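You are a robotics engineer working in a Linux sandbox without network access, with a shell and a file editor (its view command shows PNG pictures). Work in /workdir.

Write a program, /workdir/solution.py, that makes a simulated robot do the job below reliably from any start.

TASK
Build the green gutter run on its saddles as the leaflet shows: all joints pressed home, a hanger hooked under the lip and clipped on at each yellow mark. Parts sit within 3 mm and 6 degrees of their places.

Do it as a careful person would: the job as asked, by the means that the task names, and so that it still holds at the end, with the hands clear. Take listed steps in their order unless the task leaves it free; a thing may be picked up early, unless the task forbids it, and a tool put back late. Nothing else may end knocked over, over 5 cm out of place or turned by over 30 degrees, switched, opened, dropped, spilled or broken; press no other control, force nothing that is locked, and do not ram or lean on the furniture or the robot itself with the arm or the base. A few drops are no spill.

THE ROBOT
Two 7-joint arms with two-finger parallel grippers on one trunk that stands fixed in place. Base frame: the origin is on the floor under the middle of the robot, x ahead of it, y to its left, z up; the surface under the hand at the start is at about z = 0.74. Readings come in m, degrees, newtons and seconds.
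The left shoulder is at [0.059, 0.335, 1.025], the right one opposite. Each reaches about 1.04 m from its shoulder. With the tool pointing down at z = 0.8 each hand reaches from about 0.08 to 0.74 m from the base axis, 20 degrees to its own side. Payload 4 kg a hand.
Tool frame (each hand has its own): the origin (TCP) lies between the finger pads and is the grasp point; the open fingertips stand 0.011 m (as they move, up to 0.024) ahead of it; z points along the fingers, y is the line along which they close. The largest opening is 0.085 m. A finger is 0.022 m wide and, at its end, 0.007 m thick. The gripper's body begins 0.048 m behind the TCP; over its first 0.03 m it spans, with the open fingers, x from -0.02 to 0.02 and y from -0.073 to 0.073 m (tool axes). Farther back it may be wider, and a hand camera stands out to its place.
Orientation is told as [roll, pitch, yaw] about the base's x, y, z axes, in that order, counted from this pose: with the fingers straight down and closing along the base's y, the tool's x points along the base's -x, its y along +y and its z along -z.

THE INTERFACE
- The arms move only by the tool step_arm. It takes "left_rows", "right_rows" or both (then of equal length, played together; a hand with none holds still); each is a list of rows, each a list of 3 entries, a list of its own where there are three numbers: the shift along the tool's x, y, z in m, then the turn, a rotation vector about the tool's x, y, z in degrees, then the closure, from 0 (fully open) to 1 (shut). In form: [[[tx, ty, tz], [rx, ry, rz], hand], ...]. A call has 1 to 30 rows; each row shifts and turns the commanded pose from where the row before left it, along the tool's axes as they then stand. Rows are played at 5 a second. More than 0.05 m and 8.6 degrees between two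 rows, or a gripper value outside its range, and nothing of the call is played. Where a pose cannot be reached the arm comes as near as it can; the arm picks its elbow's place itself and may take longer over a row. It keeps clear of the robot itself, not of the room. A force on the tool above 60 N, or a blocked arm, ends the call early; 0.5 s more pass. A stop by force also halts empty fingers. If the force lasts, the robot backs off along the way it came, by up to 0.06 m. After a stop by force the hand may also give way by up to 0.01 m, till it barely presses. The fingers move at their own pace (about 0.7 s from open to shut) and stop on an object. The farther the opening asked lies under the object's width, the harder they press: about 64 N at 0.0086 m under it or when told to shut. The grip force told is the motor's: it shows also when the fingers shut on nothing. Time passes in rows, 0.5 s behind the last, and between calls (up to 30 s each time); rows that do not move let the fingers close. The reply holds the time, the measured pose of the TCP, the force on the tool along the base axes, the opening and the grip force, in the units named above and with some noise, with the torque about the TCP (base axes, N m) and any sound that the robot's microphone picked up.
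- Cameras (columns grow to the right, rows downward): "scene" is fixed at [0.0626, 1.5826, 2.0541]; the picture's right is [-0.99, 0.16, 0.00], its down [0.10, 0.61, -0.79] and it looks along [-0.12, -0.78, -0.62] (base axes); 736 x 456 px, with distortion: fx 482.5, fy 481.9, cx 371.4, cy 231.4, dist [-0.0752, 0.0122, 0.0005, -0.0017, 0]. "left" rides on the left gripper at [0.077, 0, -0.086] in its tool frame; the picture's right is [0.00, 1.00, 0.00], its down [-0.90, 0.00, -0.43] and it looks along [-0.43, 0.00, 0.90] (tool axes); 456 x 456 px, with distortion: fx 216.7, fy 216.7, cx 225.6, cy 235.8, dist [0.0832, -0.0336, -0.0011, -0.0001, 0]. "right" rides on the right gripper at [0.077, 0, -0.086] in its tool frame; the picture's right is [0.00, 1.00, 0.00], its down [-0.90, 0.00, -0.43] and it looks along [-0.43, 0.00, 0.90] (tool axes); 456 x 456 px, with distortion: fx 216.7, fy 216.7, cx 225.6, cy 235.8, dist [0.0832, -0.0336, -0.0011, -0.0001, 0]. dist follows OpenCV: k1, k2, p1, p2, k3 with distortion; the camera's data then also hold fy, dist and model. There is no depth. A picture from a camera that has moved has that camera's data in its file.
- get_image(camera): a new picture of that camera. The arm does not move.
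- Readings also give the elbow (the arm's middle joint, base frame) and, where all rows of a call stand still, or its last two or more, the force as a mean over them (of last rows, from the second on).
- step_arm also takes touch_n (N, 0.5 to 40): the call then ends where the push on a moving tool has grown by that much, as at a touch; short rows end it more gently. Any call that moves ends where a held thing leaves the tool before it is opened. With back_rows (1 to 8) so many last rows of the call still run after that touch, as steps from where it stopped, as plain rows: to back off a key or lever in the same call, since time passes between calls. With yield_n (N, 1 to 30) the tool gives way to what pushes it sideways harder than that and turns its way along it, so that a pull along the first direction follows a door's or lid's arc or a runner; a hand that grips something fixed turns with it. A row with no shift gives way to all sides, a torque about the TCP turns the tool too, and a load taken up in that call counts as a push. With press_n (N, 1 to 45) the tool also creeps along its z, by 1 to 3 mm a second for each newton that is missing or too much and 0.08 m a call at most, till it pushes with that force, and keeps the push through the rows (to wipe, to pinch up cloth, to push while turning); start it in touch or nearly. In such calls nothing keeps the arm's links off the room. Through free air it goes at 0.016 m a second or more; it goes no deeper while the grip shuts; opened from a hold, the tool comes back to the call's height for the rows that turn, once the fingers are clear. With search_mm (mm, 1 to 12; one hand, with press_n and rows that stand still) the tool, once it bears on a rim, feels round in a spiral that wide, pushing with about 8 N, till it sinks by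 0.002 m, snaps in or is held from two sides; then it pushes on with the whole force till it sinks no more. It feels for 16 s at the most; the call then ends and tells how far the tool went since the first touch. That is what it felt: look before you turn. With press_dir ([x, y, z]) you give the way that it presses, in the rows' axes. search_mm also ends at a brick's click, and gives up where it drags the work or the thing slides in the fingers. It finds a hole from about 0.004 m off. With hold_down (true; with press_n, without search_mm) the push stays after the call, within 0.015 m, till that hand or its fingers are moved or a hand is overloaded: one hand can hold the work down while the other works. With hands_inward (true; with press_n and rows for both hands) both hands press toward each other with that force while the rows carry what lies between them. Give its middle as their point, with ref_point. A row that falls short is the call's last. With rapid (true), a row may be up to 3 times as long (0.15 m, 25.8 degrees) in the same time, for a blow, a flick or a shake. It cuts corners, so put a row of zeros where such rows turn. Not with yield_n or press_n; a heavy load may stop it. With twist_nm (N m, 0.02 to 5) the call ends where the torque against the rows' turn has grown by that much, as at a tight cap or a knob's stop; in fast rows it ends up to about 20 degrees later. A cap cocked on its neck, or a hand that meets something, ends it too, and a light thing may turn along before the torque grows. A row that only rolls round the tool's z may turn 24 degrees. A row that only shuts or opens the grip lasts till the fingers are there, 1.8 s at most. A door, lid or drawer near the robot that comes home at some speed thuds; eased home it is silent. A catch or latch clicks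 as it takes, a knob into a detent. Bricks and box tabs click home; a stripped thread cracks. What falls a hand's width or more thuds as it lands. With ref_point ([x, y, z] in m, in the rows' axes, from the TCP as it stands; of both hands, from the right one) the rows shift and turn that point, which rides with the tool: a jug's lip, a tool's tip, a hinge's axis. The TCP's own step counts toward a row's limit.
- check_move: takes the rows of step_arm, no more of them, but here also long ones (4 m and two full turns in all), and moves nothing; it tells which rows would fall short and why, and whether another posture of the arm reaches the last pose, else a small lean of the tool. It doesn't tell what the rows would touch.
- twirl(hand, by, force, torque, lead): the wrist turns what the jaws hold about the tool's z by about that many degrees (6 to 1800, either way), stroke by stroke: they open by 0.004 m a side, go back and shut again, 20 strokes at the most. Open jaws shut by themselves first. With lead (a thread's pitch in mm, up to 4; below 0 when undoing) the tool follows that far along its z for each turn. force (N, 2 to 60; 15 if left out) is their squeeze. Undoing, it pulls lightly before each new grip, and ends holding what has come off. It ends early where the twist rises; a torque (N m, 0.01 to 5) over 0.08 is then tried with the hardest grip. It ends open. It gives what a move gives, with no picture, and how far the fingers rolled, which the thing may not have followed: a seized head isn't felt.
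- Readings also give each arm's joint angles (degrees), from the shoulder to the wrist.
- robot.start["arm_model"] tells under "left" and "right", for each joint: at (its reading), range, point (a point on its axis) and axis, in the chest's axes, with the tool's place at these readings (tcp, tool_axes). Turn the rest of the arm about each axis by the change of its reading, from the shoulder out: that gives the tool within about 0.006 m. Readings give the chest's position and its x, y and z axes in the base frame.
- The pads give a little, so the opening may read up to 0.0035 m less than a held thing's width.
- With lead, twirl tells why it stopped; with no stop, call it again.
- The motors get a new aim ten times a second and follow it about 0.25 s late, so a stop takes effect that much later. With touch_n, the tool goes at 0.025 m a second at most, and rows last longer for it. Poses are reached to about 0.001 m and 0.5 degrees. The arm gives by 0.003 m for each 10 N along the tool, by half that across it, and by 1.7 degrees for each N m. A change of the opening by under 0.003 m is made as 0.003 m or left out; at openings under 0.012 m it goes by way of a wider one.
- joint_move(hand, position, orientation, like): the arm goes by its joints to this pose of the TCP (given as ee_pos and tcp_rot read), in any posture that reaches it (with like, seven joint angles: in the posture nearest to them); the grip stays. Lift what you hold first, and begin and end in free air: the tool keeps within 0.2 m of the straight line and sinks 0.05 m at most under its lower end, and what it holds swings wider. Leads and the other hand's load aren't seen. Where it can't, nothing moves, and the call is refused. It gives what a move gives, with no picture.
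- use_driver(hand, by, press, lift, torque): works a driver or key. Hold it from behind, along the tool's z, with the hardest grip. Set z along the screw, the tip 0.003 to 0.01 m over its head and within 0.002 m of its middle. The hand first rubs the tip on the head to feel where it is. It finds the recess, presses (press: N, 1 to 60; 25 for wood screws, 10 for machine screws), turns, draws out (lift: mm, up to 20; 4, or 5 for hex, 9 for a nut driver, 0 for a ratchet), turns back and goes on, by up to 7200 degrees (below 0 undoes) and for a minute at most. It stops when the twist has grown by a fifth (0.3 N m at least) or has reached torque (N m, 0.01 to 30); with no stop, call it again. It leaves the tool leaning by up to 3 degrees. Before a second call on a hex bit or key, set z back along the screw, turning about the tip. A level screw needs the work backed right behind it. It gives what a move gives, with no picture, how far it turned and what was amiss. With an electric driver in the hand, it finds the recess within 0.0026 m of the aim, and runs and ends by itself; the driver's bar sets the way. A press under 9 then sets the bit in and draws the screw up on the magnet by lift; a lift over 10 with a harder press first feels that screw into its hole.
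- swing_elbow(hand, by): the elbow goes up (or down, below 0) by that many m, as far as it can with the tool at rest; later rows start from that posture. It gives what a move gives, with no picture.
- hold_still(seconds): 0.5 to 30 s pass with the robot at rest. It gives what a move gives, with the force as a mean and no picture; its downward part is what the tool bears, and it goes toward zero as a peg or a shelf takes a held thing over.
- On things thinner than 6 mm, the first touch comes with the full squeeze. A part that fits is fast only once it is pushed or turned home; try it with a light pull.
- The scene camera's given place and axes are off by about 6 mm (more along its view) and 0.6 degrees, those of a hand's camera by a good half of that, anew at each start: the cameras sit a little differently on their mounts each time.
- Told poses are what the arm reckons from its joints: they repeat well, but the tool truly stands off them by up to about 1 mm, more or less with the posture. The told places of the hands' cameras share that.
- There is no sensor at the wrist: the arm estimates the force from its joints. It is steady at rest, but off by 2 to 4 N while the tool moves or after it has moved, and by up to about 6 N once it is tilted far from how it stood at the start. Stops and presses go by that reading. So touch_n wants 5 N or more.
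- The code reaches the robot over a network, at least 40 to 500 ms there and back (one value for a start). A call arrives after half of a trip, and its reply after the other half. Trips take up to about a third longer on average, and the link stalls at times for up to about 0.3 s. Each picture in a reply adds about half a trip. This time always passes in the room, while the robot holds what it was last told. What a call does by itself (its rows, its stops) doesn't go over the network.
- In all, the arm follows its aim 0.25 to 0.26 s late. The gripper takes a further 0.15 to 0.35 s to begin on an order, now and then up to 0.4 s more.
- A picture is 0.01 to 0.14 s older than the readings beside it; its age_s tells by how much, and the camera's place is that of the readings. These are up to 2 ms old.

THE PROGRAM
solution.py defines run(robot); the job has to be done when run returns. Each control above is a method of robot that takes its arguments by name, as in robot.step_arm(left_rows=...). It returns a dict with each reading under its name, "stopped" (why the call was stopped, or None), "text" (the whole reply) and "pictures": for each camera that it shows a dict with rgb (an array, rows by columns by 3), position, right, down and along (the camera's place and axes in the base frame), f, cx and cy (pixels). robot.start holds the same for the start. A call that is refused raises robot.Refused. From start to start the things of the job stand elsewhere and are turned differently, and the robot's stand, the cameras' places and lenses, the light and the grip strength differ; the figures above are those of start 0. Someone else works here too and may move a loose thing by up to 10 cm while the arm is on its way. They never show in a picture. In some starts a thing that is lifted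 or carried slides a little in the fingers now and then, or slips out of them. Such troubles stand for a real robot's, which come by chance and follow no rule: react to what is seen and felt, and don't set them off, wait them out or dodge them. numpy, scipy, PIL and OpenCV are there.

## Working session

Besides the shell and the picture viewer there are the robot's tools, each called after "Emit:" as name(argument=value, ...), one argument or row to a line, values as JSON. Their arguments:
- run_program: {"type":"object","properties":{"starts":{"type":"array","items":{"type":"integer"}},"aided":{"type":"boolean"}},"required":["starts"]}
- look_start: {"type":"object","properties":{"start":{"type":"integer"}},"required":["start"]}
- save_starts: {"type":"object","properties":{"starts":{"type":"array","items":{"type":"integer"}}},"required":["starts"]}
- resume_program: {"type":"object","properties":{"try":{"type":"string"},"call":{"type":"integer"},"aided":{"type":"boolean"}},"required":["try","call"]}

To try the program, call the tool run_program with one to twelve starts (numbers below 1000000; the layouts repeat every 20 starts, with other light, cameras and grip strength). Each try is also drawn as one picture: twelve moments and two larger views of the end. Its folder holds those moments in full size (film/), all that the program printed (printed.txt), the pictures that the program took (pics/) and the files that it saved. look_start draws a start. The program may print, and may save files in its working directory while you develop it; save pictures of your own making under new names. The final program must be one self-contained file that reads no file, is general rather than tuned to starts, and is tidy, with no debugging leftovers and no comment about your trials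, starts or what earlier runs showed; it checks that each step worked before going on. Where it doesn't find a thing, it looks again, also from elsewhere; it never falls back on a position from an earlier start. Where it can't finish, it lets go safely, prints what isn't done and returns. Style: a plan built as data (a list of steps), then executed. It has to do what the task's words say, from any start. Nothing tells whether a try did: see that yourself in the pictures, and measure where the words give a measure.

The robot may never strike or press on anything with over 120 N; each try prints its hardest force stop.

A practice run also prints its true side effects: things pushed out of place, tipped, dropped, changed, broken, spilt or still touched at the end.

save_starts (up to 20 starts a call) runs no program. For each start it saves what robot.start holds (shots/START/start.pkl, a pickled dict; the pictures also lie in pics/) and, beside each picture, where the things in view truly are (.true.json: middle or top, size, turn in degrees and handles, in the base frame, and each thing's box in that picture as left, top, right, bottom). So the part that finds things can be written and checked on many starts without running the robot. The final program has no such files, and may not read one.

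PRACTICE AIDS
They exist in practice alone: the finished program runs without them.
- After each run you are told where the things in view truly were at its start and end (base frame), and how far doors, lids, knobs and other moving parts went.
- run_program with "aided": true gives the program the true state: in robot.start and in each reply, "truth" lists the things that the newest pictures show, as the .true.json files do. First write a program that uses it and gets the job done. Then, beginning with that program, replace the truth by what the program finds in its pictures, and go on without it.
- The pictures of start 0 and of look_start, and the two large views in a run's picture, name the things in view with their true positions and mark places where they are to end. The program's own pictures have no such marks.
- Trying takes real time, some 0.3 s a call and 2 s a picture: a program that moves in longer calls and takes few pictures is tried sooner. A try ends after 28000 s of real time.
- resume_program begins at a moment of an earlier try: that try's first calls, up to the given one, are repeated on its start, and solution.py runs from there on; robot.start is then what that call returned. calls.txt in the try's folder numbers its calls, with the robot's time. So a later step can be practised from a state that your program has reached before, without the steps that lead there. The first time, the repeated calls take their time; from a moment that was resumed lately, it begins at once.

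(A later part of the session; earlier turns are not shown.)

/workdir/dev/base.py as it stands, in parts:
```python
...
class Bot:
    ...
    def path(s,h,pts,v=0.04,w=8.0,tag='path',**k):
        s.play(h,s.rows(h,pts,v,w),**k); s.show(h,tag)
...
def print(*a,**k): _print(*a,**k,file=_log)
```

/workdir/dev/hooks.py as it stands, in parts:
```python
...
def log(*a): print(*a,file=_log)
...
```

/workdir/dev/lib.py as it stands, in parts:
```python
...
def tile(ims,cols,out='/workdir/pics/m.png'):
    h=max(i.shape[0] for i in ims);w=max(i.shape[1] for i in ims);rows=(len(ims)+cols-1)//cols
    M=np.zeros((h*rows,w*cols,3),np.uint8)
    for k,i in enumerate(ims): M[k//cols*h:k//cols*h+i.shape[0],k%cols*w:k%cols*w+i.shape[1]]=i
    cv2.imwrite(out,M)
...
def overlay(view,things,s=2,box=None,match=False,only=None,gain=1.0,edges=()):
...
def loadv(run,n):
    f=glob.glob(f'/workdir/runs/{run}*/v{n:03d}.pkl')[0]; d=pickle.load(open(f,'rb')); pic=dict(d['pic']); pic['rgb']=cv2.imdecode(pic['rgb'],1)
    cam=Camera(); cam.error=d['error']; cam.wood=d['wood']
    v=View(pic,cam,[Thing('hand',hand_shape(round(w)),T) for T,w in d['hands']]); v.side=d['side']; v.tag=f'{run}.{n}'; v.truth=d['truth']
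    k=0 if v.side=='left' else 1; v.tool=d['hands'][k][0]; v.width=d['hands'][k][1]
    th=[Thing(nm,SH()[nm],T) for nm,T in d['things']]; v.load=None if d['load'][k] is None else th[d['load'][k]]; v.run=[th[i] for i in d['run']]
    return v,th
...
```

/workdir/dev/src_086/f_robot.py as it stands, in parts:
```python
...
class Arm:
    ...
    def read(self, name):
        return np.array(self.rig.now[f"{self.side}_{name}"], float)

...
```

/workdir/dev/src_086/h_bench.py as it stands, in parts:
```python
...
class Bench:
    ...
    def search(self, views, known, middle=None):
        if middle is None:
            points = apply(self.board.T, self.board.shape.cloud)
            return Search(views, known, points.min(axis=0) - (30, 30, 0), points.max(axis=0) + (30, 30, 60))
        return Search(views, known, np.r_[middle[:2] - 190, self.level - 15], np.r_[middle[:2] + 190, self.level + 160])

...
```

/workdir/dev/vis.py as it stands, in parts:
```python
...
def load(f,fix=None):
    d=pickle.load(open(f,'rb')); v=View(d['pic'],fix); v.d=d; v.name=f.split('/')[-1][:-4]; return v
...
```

```bash
cd /workdir; cat > dev/cent.py <<'E'
import re,glob,sys,os,numpy as np
np.set_printoptions(suppress=True,precision=1,linewidth=200)
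def nums(s): return np.array([float(x) for x in s.split()])
RX=r'fit (\S+) n\d+\s+long gutter \[([^]]*)\].*err\[([^]]*)\]'
for d in sorted(sum((glob.glob(f'/workdir/runs/{r}_*') for r in sys.argv[1:]),[])):
    if not os.path.exists(d+'/log.txt'): continue
    L=open(d+'/log.txt').read()
    if '=== set the run' not in L or '=== press the joiner' not in L: continue
    B=re.findall(r'fit (\S+) n\d+\s+board \[([^]]*)\]',L); first=L[:L.index('=== press the joiner')]
    if not re.search(RX,first): continue
    R0=re.findall(RX,first)[-1]
    last=L[L.rindex('--- inspect'):]; R=max(re.findall(RX,last)[:5])
    t0=nums(R0[1])-nums(R0[2]); t1=nums(R[1])-nums(R[2])
    print(d[-12:],'board',B[0][0],nums(B[0][1]),B[-1][0],(nums(B[-1][1])-nums(B[0][1]))[:2],'run err',nums(R0[2]),R[0],nums(R[2])[:2],'true move',(t1-t0)[:2],'rounds',L[L.rindex('=== set the run'):].count('--- inspect')-1)
E
python3 dev/cent.py 087 083 078 077 076 062 059 2>&1 | tail -40
```

```text
/059_start12 board 0.74 [-69.9 -98.9 -19.8] 0.99 [ 0.8 -0.1] run err [ 1.   0.6 -0.6] 0.50 [1.4 0.4] true move [0. 0.] rounds 0
/059_start17 board 0.76 [-71.2 -99.6 -19.6] 0.99 [0.9 0.3] run err [-0.4  0.2 -0.4] 0.59 [0.2 0.4] true move [-1. -1.] rounds 1
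/059_start18 board 0.74 [ -69.8 -100.1  -20.3] 0.99 [ 0.8 -0.6] run err [ 0.3  0.7 -1.1] 0.61 [ 0.7 -0.7] true move [0. 1.] rounds 1
/062_start10 board 0.57 [ -70.4 -100.2  -19.4] 0.68 [ 0.  -0.8] run err [ 0.8 -0.3 -0.2] 0.46 [ 0.6 -0.5] true move [ 0. -2.] rounds 1
/062_start11 board 0.72 [-70.4 -89.5 -19.7] 0.98 [ 0.9 -0.4] run err [ 0.5  0.5 -0.4] 0.68 [ 1.  -0.3] true move [0. 1.] rounds 1
/062_start13 board 0.64 [ -69.9 -100.6  -20.8] 0.95 [ 0.3 -1.2] run err [ 1.1  0.7 -1.6] 0.54 [ 0.8 -1.1] true move [1. 2.] rounds 2
/062_start19 board 0.73 [ -70.6 -100.   -20.1] 0.96 [0.9 0.5] run err [ 0.9 -0.3 -0.8] 0.54 [ 0.1 -0.7] true move [1. 0.] rounds 1
s/062_start9 board 0.77 [ -79.7 -100.   -20. ] 0.99 [ 0.7 -0.3] run err [ 0.6  0.1 -0.7] 0.65 [ 0.8 -0.6] true move [0. 0.] rounds 1
/077_start17 board 0.73 [-71.3 -99.5 -20.3] 0.99 [ 1.1 -0.2] run err [-0.5  0.4 -1. ] 0.70 [ 0.2 -0.1] true move [-1.  0.] rounds 1
077_start200 board 0.66 [ -71.3 -100.5  -21.1] 0.98 [ 0.7 -0.3] run err [ 0.2 -0.6 -1.9] 0.58 [-0.3  0.1] true move [ 1. -1.] rounds 2
077_start301 board 0.73 [-70.3 -99.6 -20.4] 0.98 [ 0.6 -0.6] run err [ 0.6  0.6 -1.1] 0.54 [ 1.  -1.1] true move [0. 1.] rounds 1
077_start303 board 0.76 [-70.1 -99.9 -20.3] 0.95 [1.1 0.3] run err [ 1.4 -0.4 -1.1] 0.63 [ 1.4 -1.1] true move [1. 0.] rounds 1
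078_start302 board 0.74 [-70.8 -98.9 -19.8] 0.99 [ 1.7 -0.5] run err [ 0.9  0.8 -0.5] 0.61 [0.6 0.7] true move [ 3. -1.] rounds 0
078_start304 board 0.78 [-70.5 -98.8 -19. ] 0.99 [ 0.9 -0.1] run err [1.  0.8 0.2] 0.54 [1.  0.8] true move [0. 0.] rounds 1
078_start305 board 0.78 [ -71.  -100.5  -20. ] 0.99 [1. 0.] run err [ 0.5 -0.5 -0.7] 0.62 [-0.5 -1.1] true move [1. 0.] rounds 1
078_start307 board 0.78 [ -70.  -100.   -19.9] 0.99 [ 0.7 -1.3] run err [ 0.1  0.4 -0.6] 0.60 [ 1.1 -1.1] true move [-1.  0.] rounds 1
078_start308 board 0.72 [-70.6 -99.4 -19.8] 0.98 [0.9 0. ] run err [ 1.3  0.2 -0.5] 0.67 [ 0.1 -0.9] true move [1. 1.] rounds 1
078_start309 board 0.76 [ -70.3 -100.   -20.3] 0.91 [0.5 0.5] run err [ 0.9 -0.2 -1. ] 0.67 [ 0.7 -0.1] true move [0. 0.] rounds 1
078_start310 board 0.74 [-69.1 -99.7 -20.3] 0.99 [ 0.7 -0.3] run err [ 0.4  0.5 -1. ] 0.63 [ 0.7 -0.4] true move [0. 1.] rounds 1
078_start312 board 0.70 [ -80.7 -101.3  -21.5] 0.99 [ 1.1 -0.4] run err [ 0.5 -1.1 -2.2] 0.62 [ 0.3 -2.1] true move [1. 0.] rounds 1
083_start311 board 0.71 [-69.8 -99.6 -20.7] 0.76 [ 0.6 -1.6] run err [ 1.1  0.4 -1.5] 0.57 [1.4 0.3] true move [ 0. -1.] rounds 1
083_start313 board 0.75 [-70.  -99.8 -20.5] 0.99 [ 0.6 -0.6] run err [ 1.3  0.1 -1.2] 0.67 [ 1.4 -0.5] true move [ 0. -2.] rounds 27
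083_start314 board 0.72 [ -70.3 -100.1  -20.9] 0.99 [ 1.  -0.1] run err [ 1.  -0.2 -1.6] 0.65 [ 0.3 -1. ] true move [1. 0.] rounds 1
083_start315 board 0.68 [ -70.  -100.9  -19.6] 0.77 [ 0.4 -1.5] run err [ 0.1 -0.7 -0.3] 0.59 [ 1.  -1.5] true move [-1. -2.] rounds 1
083_start316 board 0.75 [ -69.4 -100.2  -20. ] 0.97 [ 0.1 -0.5] run err [ 1.1 -0.3 -0.8] 0.58 [ 0.5 -2. ] true move [0. 0.] rounds 2
083_start332 board 0.74 [ -69.2 -100.   -20.6] 0.99 [0.8 0.2] run err [ 0.9  0.2 -1.4] 0.64 [2.  0.2] true move [0. 0.] rounds 1
087_start317 board 0.76 [-70.4 -98.9 -20. ] 0.99 [ 0.9 -0.1] run err [ 0.2  1.2 -0.8] 0.69 [0.5 1.2] true move [0. 0.] rounds 1
087_start318 board 0.74 [-70.5 -99.1 -19.8] 0.99 [0.8 0.1] run err [ 0.8  1.  -0.5] 0.65 [ 0.9 -0. ] true move [0. 1.] rounds 1
087_start319 board 0.73 [ -69.8 -100.4  -19.9] 0.96 [ 0.6 -0.6] run err [ 1.  -0.2 -0.7] 0.59 [ 0.4 -0.5] true move [1. 0.] rounds 1
087_start320 board 0.61 [ -71.3 -100.1  -19.9] 0.98 [0.8 1.1] run err [-0.7 -0.  -0.6] 0.59 [0.2 1.1] true move [-1. -1.] rounds 1
087_start321 board 0.71 [ -70.2 -100.3  -19.2] 0.97 [ 0.8 -0.1] run err [ 0.2 -0.7  0. ] 0.56 [ 0.5 -1. ] true move [0. 0.] rounds 1
087_start333 board 0.72 [-70.5 -99.9 -19.4] 0.70 [ 0.7 -1.5] run err [-0.  -0.7 -0.2] 0.51 [ 1.1 -0.6] true move [-1. -3.] rounds 1
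```

```bash
cd /workdir; cat > /tmp/t.py <<'E'
exec(open('/workdir/dev/lib.py').read())
ims=[]
for n in (436,437,439,440):
    v,th=loadv('087_start333',n); ims.append(overlay(v,th,1.6,match=True,only=['board']))
tile(ims,2)
print([t['name'] for t in v.truth])
E
python3 /tmp/t.py
```

```text
['long green gutter', 'hidden hanger', 'hidden hanger', 'hidden hanger', 'wire leaf strainer', 'green slip joiner', 'short green gutter', 'green left-hand end cap', 'green right-hand end cap', 'drop outlet', 'clip', 'clip', 'clip', 'gutter kit board', 'orange crew t-shirt', 'gutter leaflet']
```

View /workdir/pics/m.png

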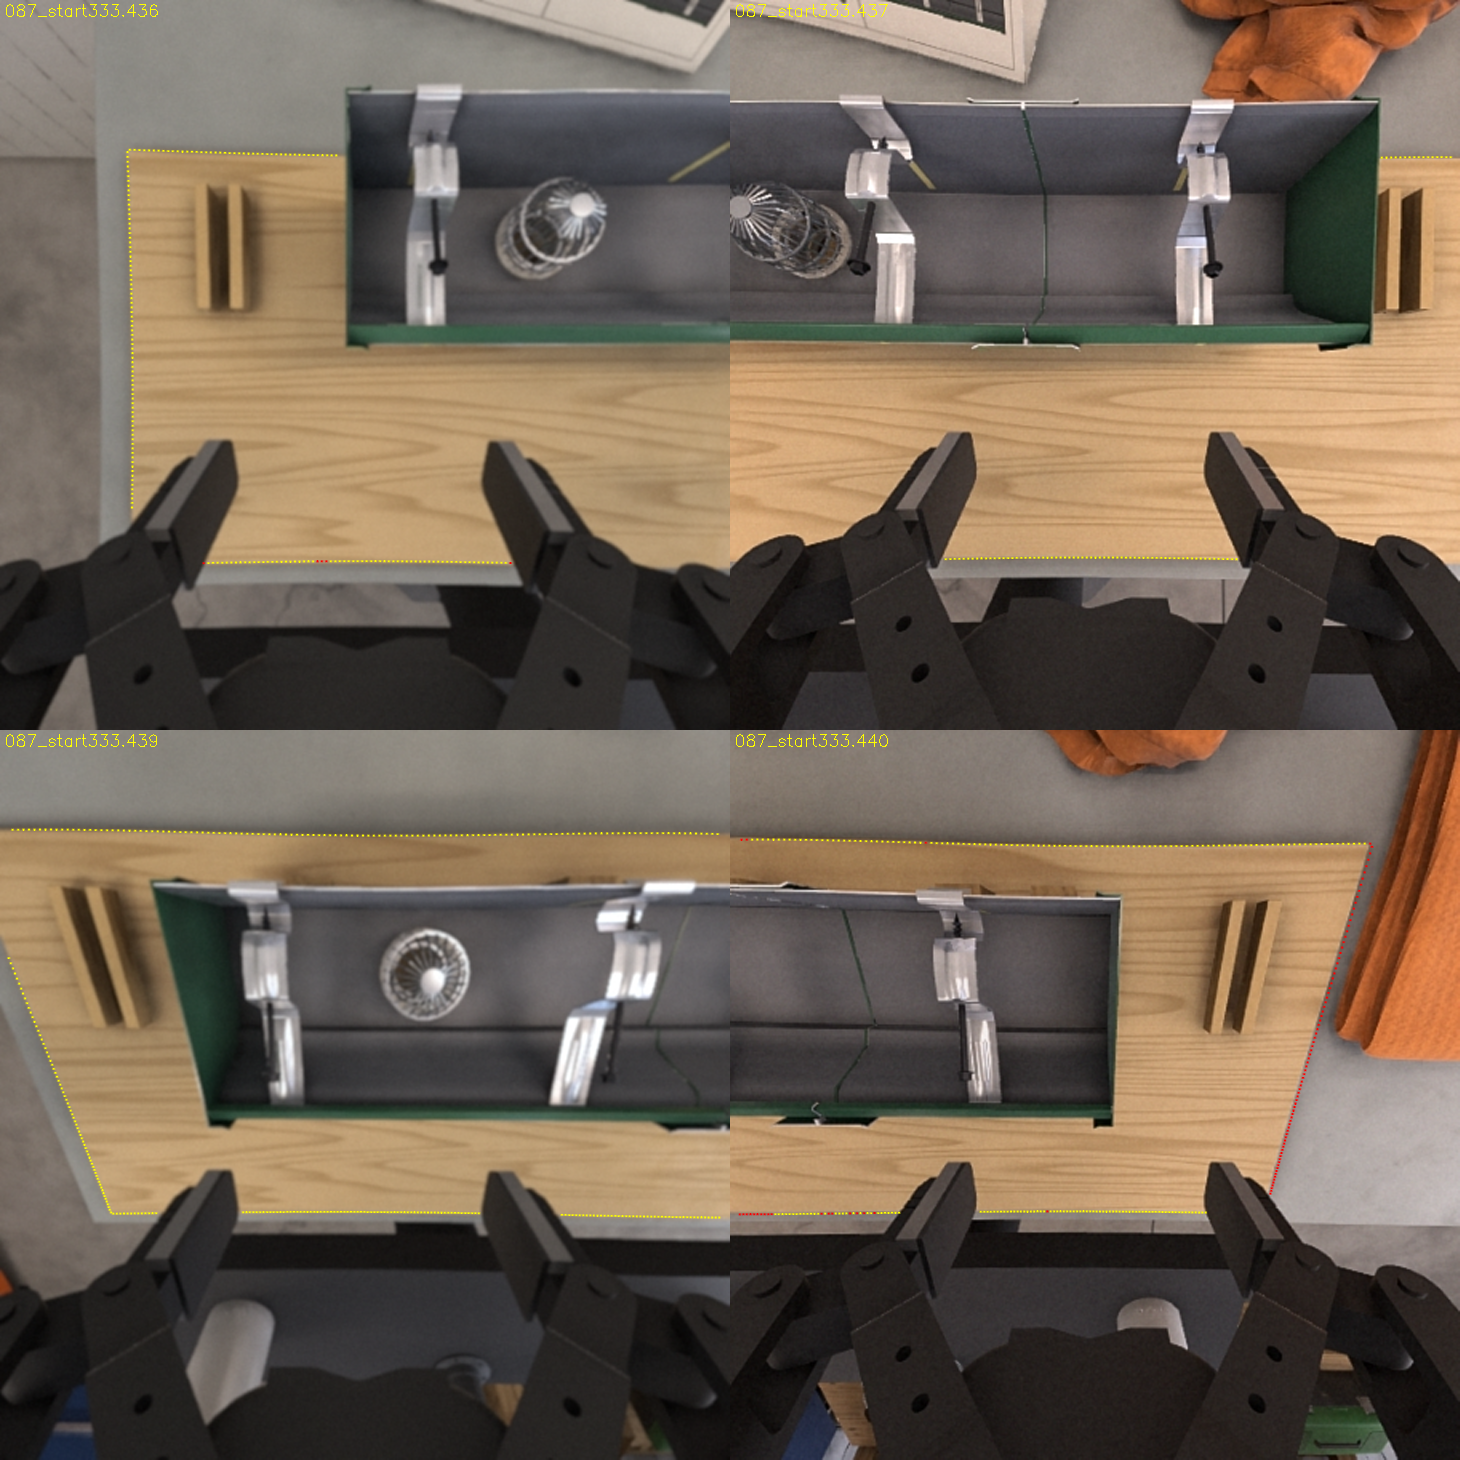

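```bash
cd /workdir; cat > /tmp/t.py <<'E'
exec(open('/workdir/dev/lib.py').read())
np.set_printoptions(precision=1)
for d in sorted(sum((glob.glob(f'/workdir/runs/{r}_*') for r in '087 083 078'.split()),[])):
    fs=sorted(glob.glob(d+'/v*.pkl'),key=lambda f:int(f.split('/v')[-1][:-4]))
    def get(f,name):
        t=[u for u in pickle.load(open(f,'rb'))['truth'] or [] if name in u['name']]
        return np.array(t[0]['centre'])*1000 if t else None
    def first(fs,name):
        for f in fs:
            c=get(f,name)
            if c is not None: return c
    try: print(d[-12:],'board',first(fs,'board')-first(fs,'long'),first(fs[::-1],'board')-first(fs,'board'),'run',first(fs[::-1],'long')-first(fs,'long'))
    except Exception as e: print(d,e)
print([u for u in pickle.load(open(fs[-1],'rb'))['truth'] if 'board' in u['name']])
E
python3 /tmp/t.py
```

```text
078_start302 board [ -70. -100.  -65.] [1. 0. 0.] run [ 3. -1.  0.]
078_start304 board [ -70. -100.  -65.] [0. 0. 0.] run [0. 0. 0.]
078_start305 board [ -70. -100.  -65.] [0. 0. 0.] run [1. 0. 0.]
078_start306 board [ -71. -100.  -65.] [0. 0. 0.] run [1. 0. 0.]
078_start307 board [ -71. -100.  -65.] [ 0. -1.  0.] run [-1.  0.  0.]
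078_start308 board [ -70. -100.  -65.] [0. 0. 0.] run [1. 1. 0.]
078_start309 board [ -70. -100.  -65.] [0. 0. 0.] run [0. 0. 0.]
078_start310 board [ -71. -100.  -65.] [0. 0. 0.] run [0. 1. 0.]
078_start311 board [ -70. -100.  -65.] [0. 0. 0.] run [0. 0. 0.]
078_start312 board [ -70. -100.  -65.] [0. 0. 0.] run [1. 0. 0.]
083_start311 board [ -70. -100.  -65.] [0. 0. 0.] run [ 0. -1.  0.]
083_start313 board [ -70. -100.  -65.] [0. 0. 0.] run [ 0. -2.  0.]
083_start314 board [ -70. -100.  -65.] [0. 0. 0.] run [1. 0. 0.]
083_start315 board [ -71. -100.  -65.] [0. 0. 0.] run [-1. -2.  0.]
083_start316 board [ -70. -100.  -65.] [-1.  0.  0.] run [0. 0. 0.]
083_start332 board [ -71. -100.  -65.] [0. 0. 0.] run [0. 0. 0.]
087_start317 board [ -71. -100.  -65.] [0. 0. 0.] run [0. 0. 0.]
087_start318 board [ -70. -100.  -65.] [0. 0. 0.] run [0. 1. 0.]
087_start319 board [ -70. -100.  -65.] [0. 0. 0.] run [1. 0. 0.]
087_start320 board [ -71. -100.  -65.] [0. 0. 0.] run [-1. -1.  0.]
087_start321 board [ -71. -100.  -65.] [0. 0. 0.] run [0. 0. 0.]
087_start333 board [ -71. -100.  -65.] [0. 0. 0.] run [-1. -3.  0.]
[{'name': 'gutter kit board', 'centre': [0.45, 0.0, 0.768], 'size': [0.9, 0.36, 0.057], 'yaw': -90.0, 'tilt': 0, 'foot_top_z': [0.74, 0.797]}]
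```

```bash
cd /workdir; cat src/f_robot.py src/g_parts.py
```

```text
# ---------------------------------------------------------------- the robot

OPEN = 85.0
EYE = vec(77, 0, -86)  # a hand's camera in its tool frame


class Relief:
    """The height of the tallest thing at each place."""

    def __init__(self, things, margin=0):
        points = np.concatenate([apply(thing.T, thing.shape.cloud) for thing in things])
        self.low = points[:, :2].min(axis=0) - 40
        cells = ((points[:, :2] - self.low) / 2).astype(int)
        heights = np.full(cells.max(axis=0) + 20, points[:, 2].min(), np.float32)
        np.maximum.at(heights, tuple(cells.T), points[:, 2])
        self.heights = cv2.dilate(heights, np.ones((3 + margin // 2 * 2,) * 2))

    def room(self, points):
        """How far these points could sink before one of them touches."""
        cells = ((points[:, :2] - self.low) / 2).astype(int).clip(0, np.array(self.heights.shape) - 1)
        return np.min(points[:, 2] - self.heights[tuple(cells.T)])


class Room:
    """How near points come to a set of things."""

    def __init__(self, things):
        self.tree = cKDTree(np.concatenate([apply(thing.T, thing.shape.cloud) for thing in things]))

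    def distances(self, points, most):
        return self.tree.query(points, distance_upper_bound=most)[0].clip(None, most)

    def touches(self, points, margin):
        """Whether any of the points is within the margin of something."""
        return self.distances(points, margin).min() < margin


class Arm:
    """One arm: what it reads, what it was last told and what it holds."""

    def __init__(self, rig, side):
        self.rig, self.side, self.camera = rig, side, Camera()
        self.sign = 1 if side == "left" else -1
        self.aim, self.closure, self.zero = self.T, 0.0, np.zeros(3)
        self.trail = []  # the poses it has passed since it was last in free air
        self.load = self.grip = self.likeness = None  # the part in the hand, how it was gripped, and how it looked
        self.held = None  # that part's pose in the tool frame

    @property
    def other(self):
        return self.rig.right if self is self.rig.left else self.rig.left

    def read(self, name):
        return np.array(self.rig.now[f"{self.side}_{name}"], float)

    @property
    def T(self):
        return pose(1000 * self.read("ee_pos"), Rot.from_euler("xyz", self.read("tcp_rot"), degrees=True).as_matrix()) @ down(0)

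    @property
    def width(self):
        return float(1000 * self.read("gripper_width"))

    @property
    def hand(self):
        return Thing("hand", hand_shape(round(self.width)), self.T)

    @property
    def bulk(self):
        """Points all over the hand and what it holds, in the tool frame."""
        points = hand_shape(round(self.width)).cloud
        return np.r_[points, apply(self.held, self.load.shape.cloud)] if self.load else points

    @property
    def force(self):
        return self.read("wrist_force") - self.zero

    @property
    def twisted(self):
        """Whether the arm has drifted far from its working posture."""
        return abs(self.read("joint angles")[2]) > 100 or self.read("joint angles")[5] < 10

    def lose(self):
        part, self.load = self.load, None
        part.lose()
        return Trouble(f"the {part.name} has slipped out of the hand")

    def tare(self):
        if np.linalg.norm(self.read("wrist_force")) > 14:
            raise Trouble(f"the {self.side} hand bears on something")
        self.zero = self.read("wrist_force")

    def stretch(self, T):
        """The distance from the shoulder to the wrist with the tool at this pose."""
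        return np.linalg.norm(apply(T, (0, 0, -309.5)) - (59, self.sign * 335, 1025))

    def reaches(self, T):
        return 265 < self.stretch(T) < 708 and 55 < stance(T)[5] < 305

    def can_pass(self, *way):
        """Asks the robot whether the arm could go through these poses."""
        corners = [stance(T) for T in (self.aim, *way)]
        poses = [from_stance(s) for a, b in zip(corners, corners[1:]) for s in np.linspace(a, b, 6)[1:]]
        rows = [self.row(A, B) for A, B in zip([self.aim, *poses], poses)]
        try:
            return "every row is in reach" in self.rig.robot.check_move(**{f"{self.side}_rows": rows})["text"]
        except self.rig.robot.Refused:
            return False

    def track(self, way, speed, spin, pause):
        """One pose for each row of a way through these poses."""
        last, poses = stance(self.aim), []
        for goal in map(stance, way):
            step = goal - last
            swing = np.linalg.norm(step[3:5]) + abs(step[5])
            rows = int(np.ceil(5 * max(np.linalg.norm(step[:3]) / speed, swing / spin, 0.1)))
            poses += [from_stance(last + step * min(k / rows, 1)) for k in range(1, rows + pause + 1)]
            last = goal
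        return poses

    def row(self, A, B):
        six = unscrew(inv(A) @ B)
        return [(six[:3] / 1000).tolist(), np.degrees(six[3:]).tolist(), self.closure]

    def row_to(self, T):
        last, self.aim = self.aim, T
        return self.row(last, T)

    def go(self, *way, **how):
        return self.rig.go({self: way}, **how)

    def settle(self, T, **how):
        """Goes to a pose in free air and makes up for what the arm falls short by."""
        self.go(T, **how)
        self.aim = self.T
        if apart(self.T, T)[0] > 0.6:
            self.go(T, speed=30)

    def creep(self, T, **how):
        """Goes on to a pose and makes up for how far the hand has strayed along y."""
        self.aim = at(y=np.clip(self.T[1, 3] - self.aim[1, 3], -1, 1)) @ self.aim
        return self.go(T, **how)

    def feel_for_gap(self):
        """Presses down lightly and feels round till what the hand holds sinks in."""
        rows = {f"{self.side}_rows": [self.row(self.T, self.T)] * 30}
        self.rig.call("step_arm", **rows, press_n=8, press_dir=(-self.T[2, :3]).tolist(), search_mm=6)
        self.aim = self.T

    def retrace(self):
        """Goes back into free air the way it came."""
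        gaps = [sum(apart(self.T, T)) for T in self.trail]
        way = [self.T]
        for T in reversed(self.trail[:int(np.argmin(gaps)) or 1] if gaps else []):
            if sum(apart(way[-1], T)) > 2.5:
                way.append(T)
        self.go(*way, speed=50, spin=15, may_stop=True)
        self.aim, self.trail = self.T, []

    def jaws(self, width):
        closure = float(np.clip(1 - width / OPEN, 0, 1))
        if closure != self.closure:
            self.closure = closure
            self.go(self.aim, pause=0)


class Rig:
    """Both arms, their cameras and the microphone."""

    def __init__(self, robot):
        self.robot, self.now = robot, robot.start
        self.snaps = self.pops = 0  # how often a joint has been heard to go home, and to come apart
        self.arms = self.left, self.right = Arm(self, "left"), Arm(self, "right")
        self.first_views = [View(robot.start["pictures"][arm.side], arm.camera, [arm.hand]) for arm in self.arms]

    def call(self, control, **arguments):
        self.now = getattr(self.robot, control)(**arguments)
        heard = "".join(line for line in self.now["text"].splitlines() if line.startswith("heard:"))
        self.snaps, self.pops = self.snaps + heard.count("snap"), self.pops + heard.count("pop")
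        for arm in self.arms:
            if arm.load:
                arm.load.T = arm.T @ arm.held
        return self.now["stopped"]

    def go(self, ways, speed=200.0, spin=40.0, pause=1, may_stop=False, **how):
        """Takes one arm or both along their ways; returns why that was stopped, if it may be."""
        tracks = {arm: arm.track(way, speed, spin, pause) for arm, way in ways.items()}
        length, pops = max(map(len, tracks.values())), self.pops
        for arm, way in ways.items():
            arm.trail += [arm.T, *way[:-1]]
        for first in range(0, length, 30):
            rows = {f"{arm.side}_rows": [arm.row_to(track[min(k, len(track) - 1)]) for k in range(first, min(first + 30, length))]
                    for arm, track in tracks.items()}
            stopped = self.call("step_arm", **rows, **how)
            if self.pops > pops:
                raise Trouble("a joint has come apart")
            if stopped:
                for arm in tracks:
                    arm.aim = arm.T
                    if arm.load and "left the tool" in stopped and f"{arm.side} hand" in stopped:
                        raise arm.lose()
                if may_stop:
                    return stopped
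                if "left the tool" not in stopped:
                    raise Trouble(f"a move was stopped: {stopped}")
                return self.go({arm: way[-1:] for arm, way in ways.items()}, speed, spin, pause, **how)
        return None

    def look(self, arm):
        picture = self.robot.get_image(camera=arm.side)["pictures"][arm.side]
        return View(picture, arm.camera, [a.hand for a in self.arms])


# ---------------------------------------------------------------- the parts and their grips

SEEN = 0.3  # the share of a thing's edges that must agree with a picture
FOUND = 0.36  # the same, where nothing else tells that it is there
GLIMPSED = 0.18  # the same, where the camera's place is known only roughly or little of the thing is in view


@dataclass(eq=False)
class Grip:
    tool: np.ndarray  # the tool's pose in the part's frame
    opening: float  # on the way in
    shut: float = 0.0  # what is asked of the jaws to hold it
    width: float = 2.0  # what they then read

    @cache
    def weakness(self, shape):
        """A cost that grows as the pads cover less of a part, and as the part's weight pulls farther from them."""
        x, y, z = apply(inv(self.tool), shape.cloud).T
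        tip = fingertip(self.width)
        covered = (np.abs(x) < 11) & (z < tip) & (z > tip - 38) & (np.abs(np.abs(y) - self.width / 2) < 3)
        lever = np.linalg.norm(apply(inv(self.tool), shape.middle)[[0, 2]])
        return 400 / max(covered.sum(), 1) + lever / 4


def leaning(lean, yaw=180):
    """Fingers down, with the wrist leaned toward the front of the gutter."""
    return turn("y", -lean) @ down(yaw)


def wall_grips(ys):
    return [Grip(at(62.5, y, 70) @ turn("x", lean) @ down(270), 18) for lean in (0, 15, -15, 30, -30) for y in ys]


def cap_grips(cap):
    """Holds on the plate of a cap that is on the run, in the long gutter's frame."""
    inward = np.sign(cap.shape.middle[1])
    return [Grip(cap.seat @ at(15, inward, z) @ leaning(lean), 20) for z in (78, 84) for lean in (0, 10, 20)]


def pinches(*spots):
    """Grips from all round each spot, which is given as its place, the axis along which the fingers close, and its width."""
    across = {"x": turn("z", 90), "y": np.eye(4), "z": turn("x", 90)}
    return [Grip(at(*place) @ across[axis] @ turn("y", angle) @ turn("z", side) @ at(z=-ahead),
                 min(width + 15, OPEN), width - 4 if width > 30 else 0, width)
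            for ahead in (2, 10, 17, 23, 28) for place, axis, width in spots for angle in range(0, 360, 15) for side in (0, 180)]


@dataclass(eq=False)
class Part(Thing):
    name: str
    shape: Shape
    seat: np.ndarray  # its place in the long gutter's frame
    grips: list  # those with which it is put on the run, the best first
    pinches: list  # those with which it can be turned over or moved aside
    rests: list  # how it may be laid down, the best first, each with the tilt from which it falls into that
    slot: np.ndarray = None  # a cap's place in the board's frame: it stands only there
    T: np.ndarray = None  # unknown until it is found
    last_seen: np.ndarray = None  # its pose before it was lost

    def lose(self):
        self.last_seen, self.T = self.T, None

    def twins(self, step):
        """The poses that are the same as the one it has: a round part's spins, in these steps."""
        return [self.T @ turn("z", spin) for spin in range(0, 360, step if self.shape.is_round else 360)]


def kit():
    """The parts that are to be put on the long gutter."""
    upright, on_back, on_ends = np.eye(4), turn("z", 90) @ turn("y", 90), (turn("x", 90), turn("x", -90))
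    joiner = Part("joiner", joiner_shape(), at(y=-161), [Grip(at(-65.3, -13.5, 94.5) @ down(270), 18)],
                  pinches(((66, 0, 70), "x", 2), *(((66, y, 45), "x", 2) for y in (-14, 14, -20, 20)), *(((22, y, -3), "z", 2) for y in (-14, 14)),
                          ((60, 0, 45), "y", 59), ((22, 0, 3), "y", 59), ((-40, 0, 40), "y", 59)),
                  [(upright, 25), (on_back, 25), *((end, 15) for end in on_ends)])
    short = Part("short gutter", gutter_shape(SHORT), at(y=-257), wall_grips((0, -30, 30)),
                 pinches(*(((62.5, y, 70), "x", 2) for y in (0, -60, 60)), *(((62.5, y, 45), "x", 2) for y in (-78, 78)),
                         *(((22, y, 0), "z", 2) for y in (-78, 78))),
                 [(upright, 30), (on_back, 30), *((end, 5) for end in on_ends)])
    hangers = [Part("hanger", hanger_shape(), None,
                    [Grip(at(x, 0, 29) @ leaning(lean), opening, width=22)
                     for opening in (40, 32) for x in (5, 12, -2) for lean in (15, 10, 20, 25, 30, 5)],
                    pinches(((15, 0, 18), "y", 22), ((-35, 0, 10), "y", 22), ((50, 0, 15), "y", 22),
                            *(((60, y, 20), "x", 5) for y in (-5, 5)), *(((-60, y, 15), "x", 5) for y in (-5, 5)),
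                            *(((-25, y, 2), "z", 2) for y in (-4, 4))),
                    [(upright, 20), *((side, 30) for side in on_ends)]) for _ in range(3)]
    outlet = Part("outlet", outlet_shape(), at(*HOLE, -27.5),
                  [Grip(at(z=41) @ leaning(lean), 72, 50, 57) for lean in (10, 0, 20)],
                  pinches(((0, 0, 30), "y", 57), ((0, 0, 12), "y", 46), ((0, 12, 16.5), "z", 33)), [(upright, 30), (on_back, 30)])
    strainer = Part("strainer", strainer_shape(), at(*HOLE, -15.5),
                    [Grip(at(z=58) @ leaning(lean), 72, 53, 55) for lean in (10, 0, 20)],
                    pinches(((0, 0, 40), "y", 55), ((0, 0, 38), "z", 75)), [(upright, 10), (on_back, 50)])
    caps = [Part(name, cap_shape(-out), at(y=seat), [Grip(at(17, -out, 68) @ leaning(0), 20)],
                 pinches(*(((66, -9 * out, z), "x", 2) for z in (45, 70)), ((15, -out, 70), "y", 2), ((-66, -7 * out, 75), "z", 26)),
                 [(upright, 0), (turn("x", -90 * out), 75)], at(2, slot, -31.8))
            for name, out, seat, slot in (("left cap", 1, 162.2, 274), ("right cap", -1, -354, -473))]
    return [joiner, short, *hangers, outlet, strainer, *caps]


def spun_like(T, other):
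    """A round part's pose, spun about its axis to face the same way as the other pose."""
    x = inv(T)[:3, :3] @ other[:3, 0]
    return T @ turn("z", np.degrees(np.arctan2(x[1], x[0])))
```

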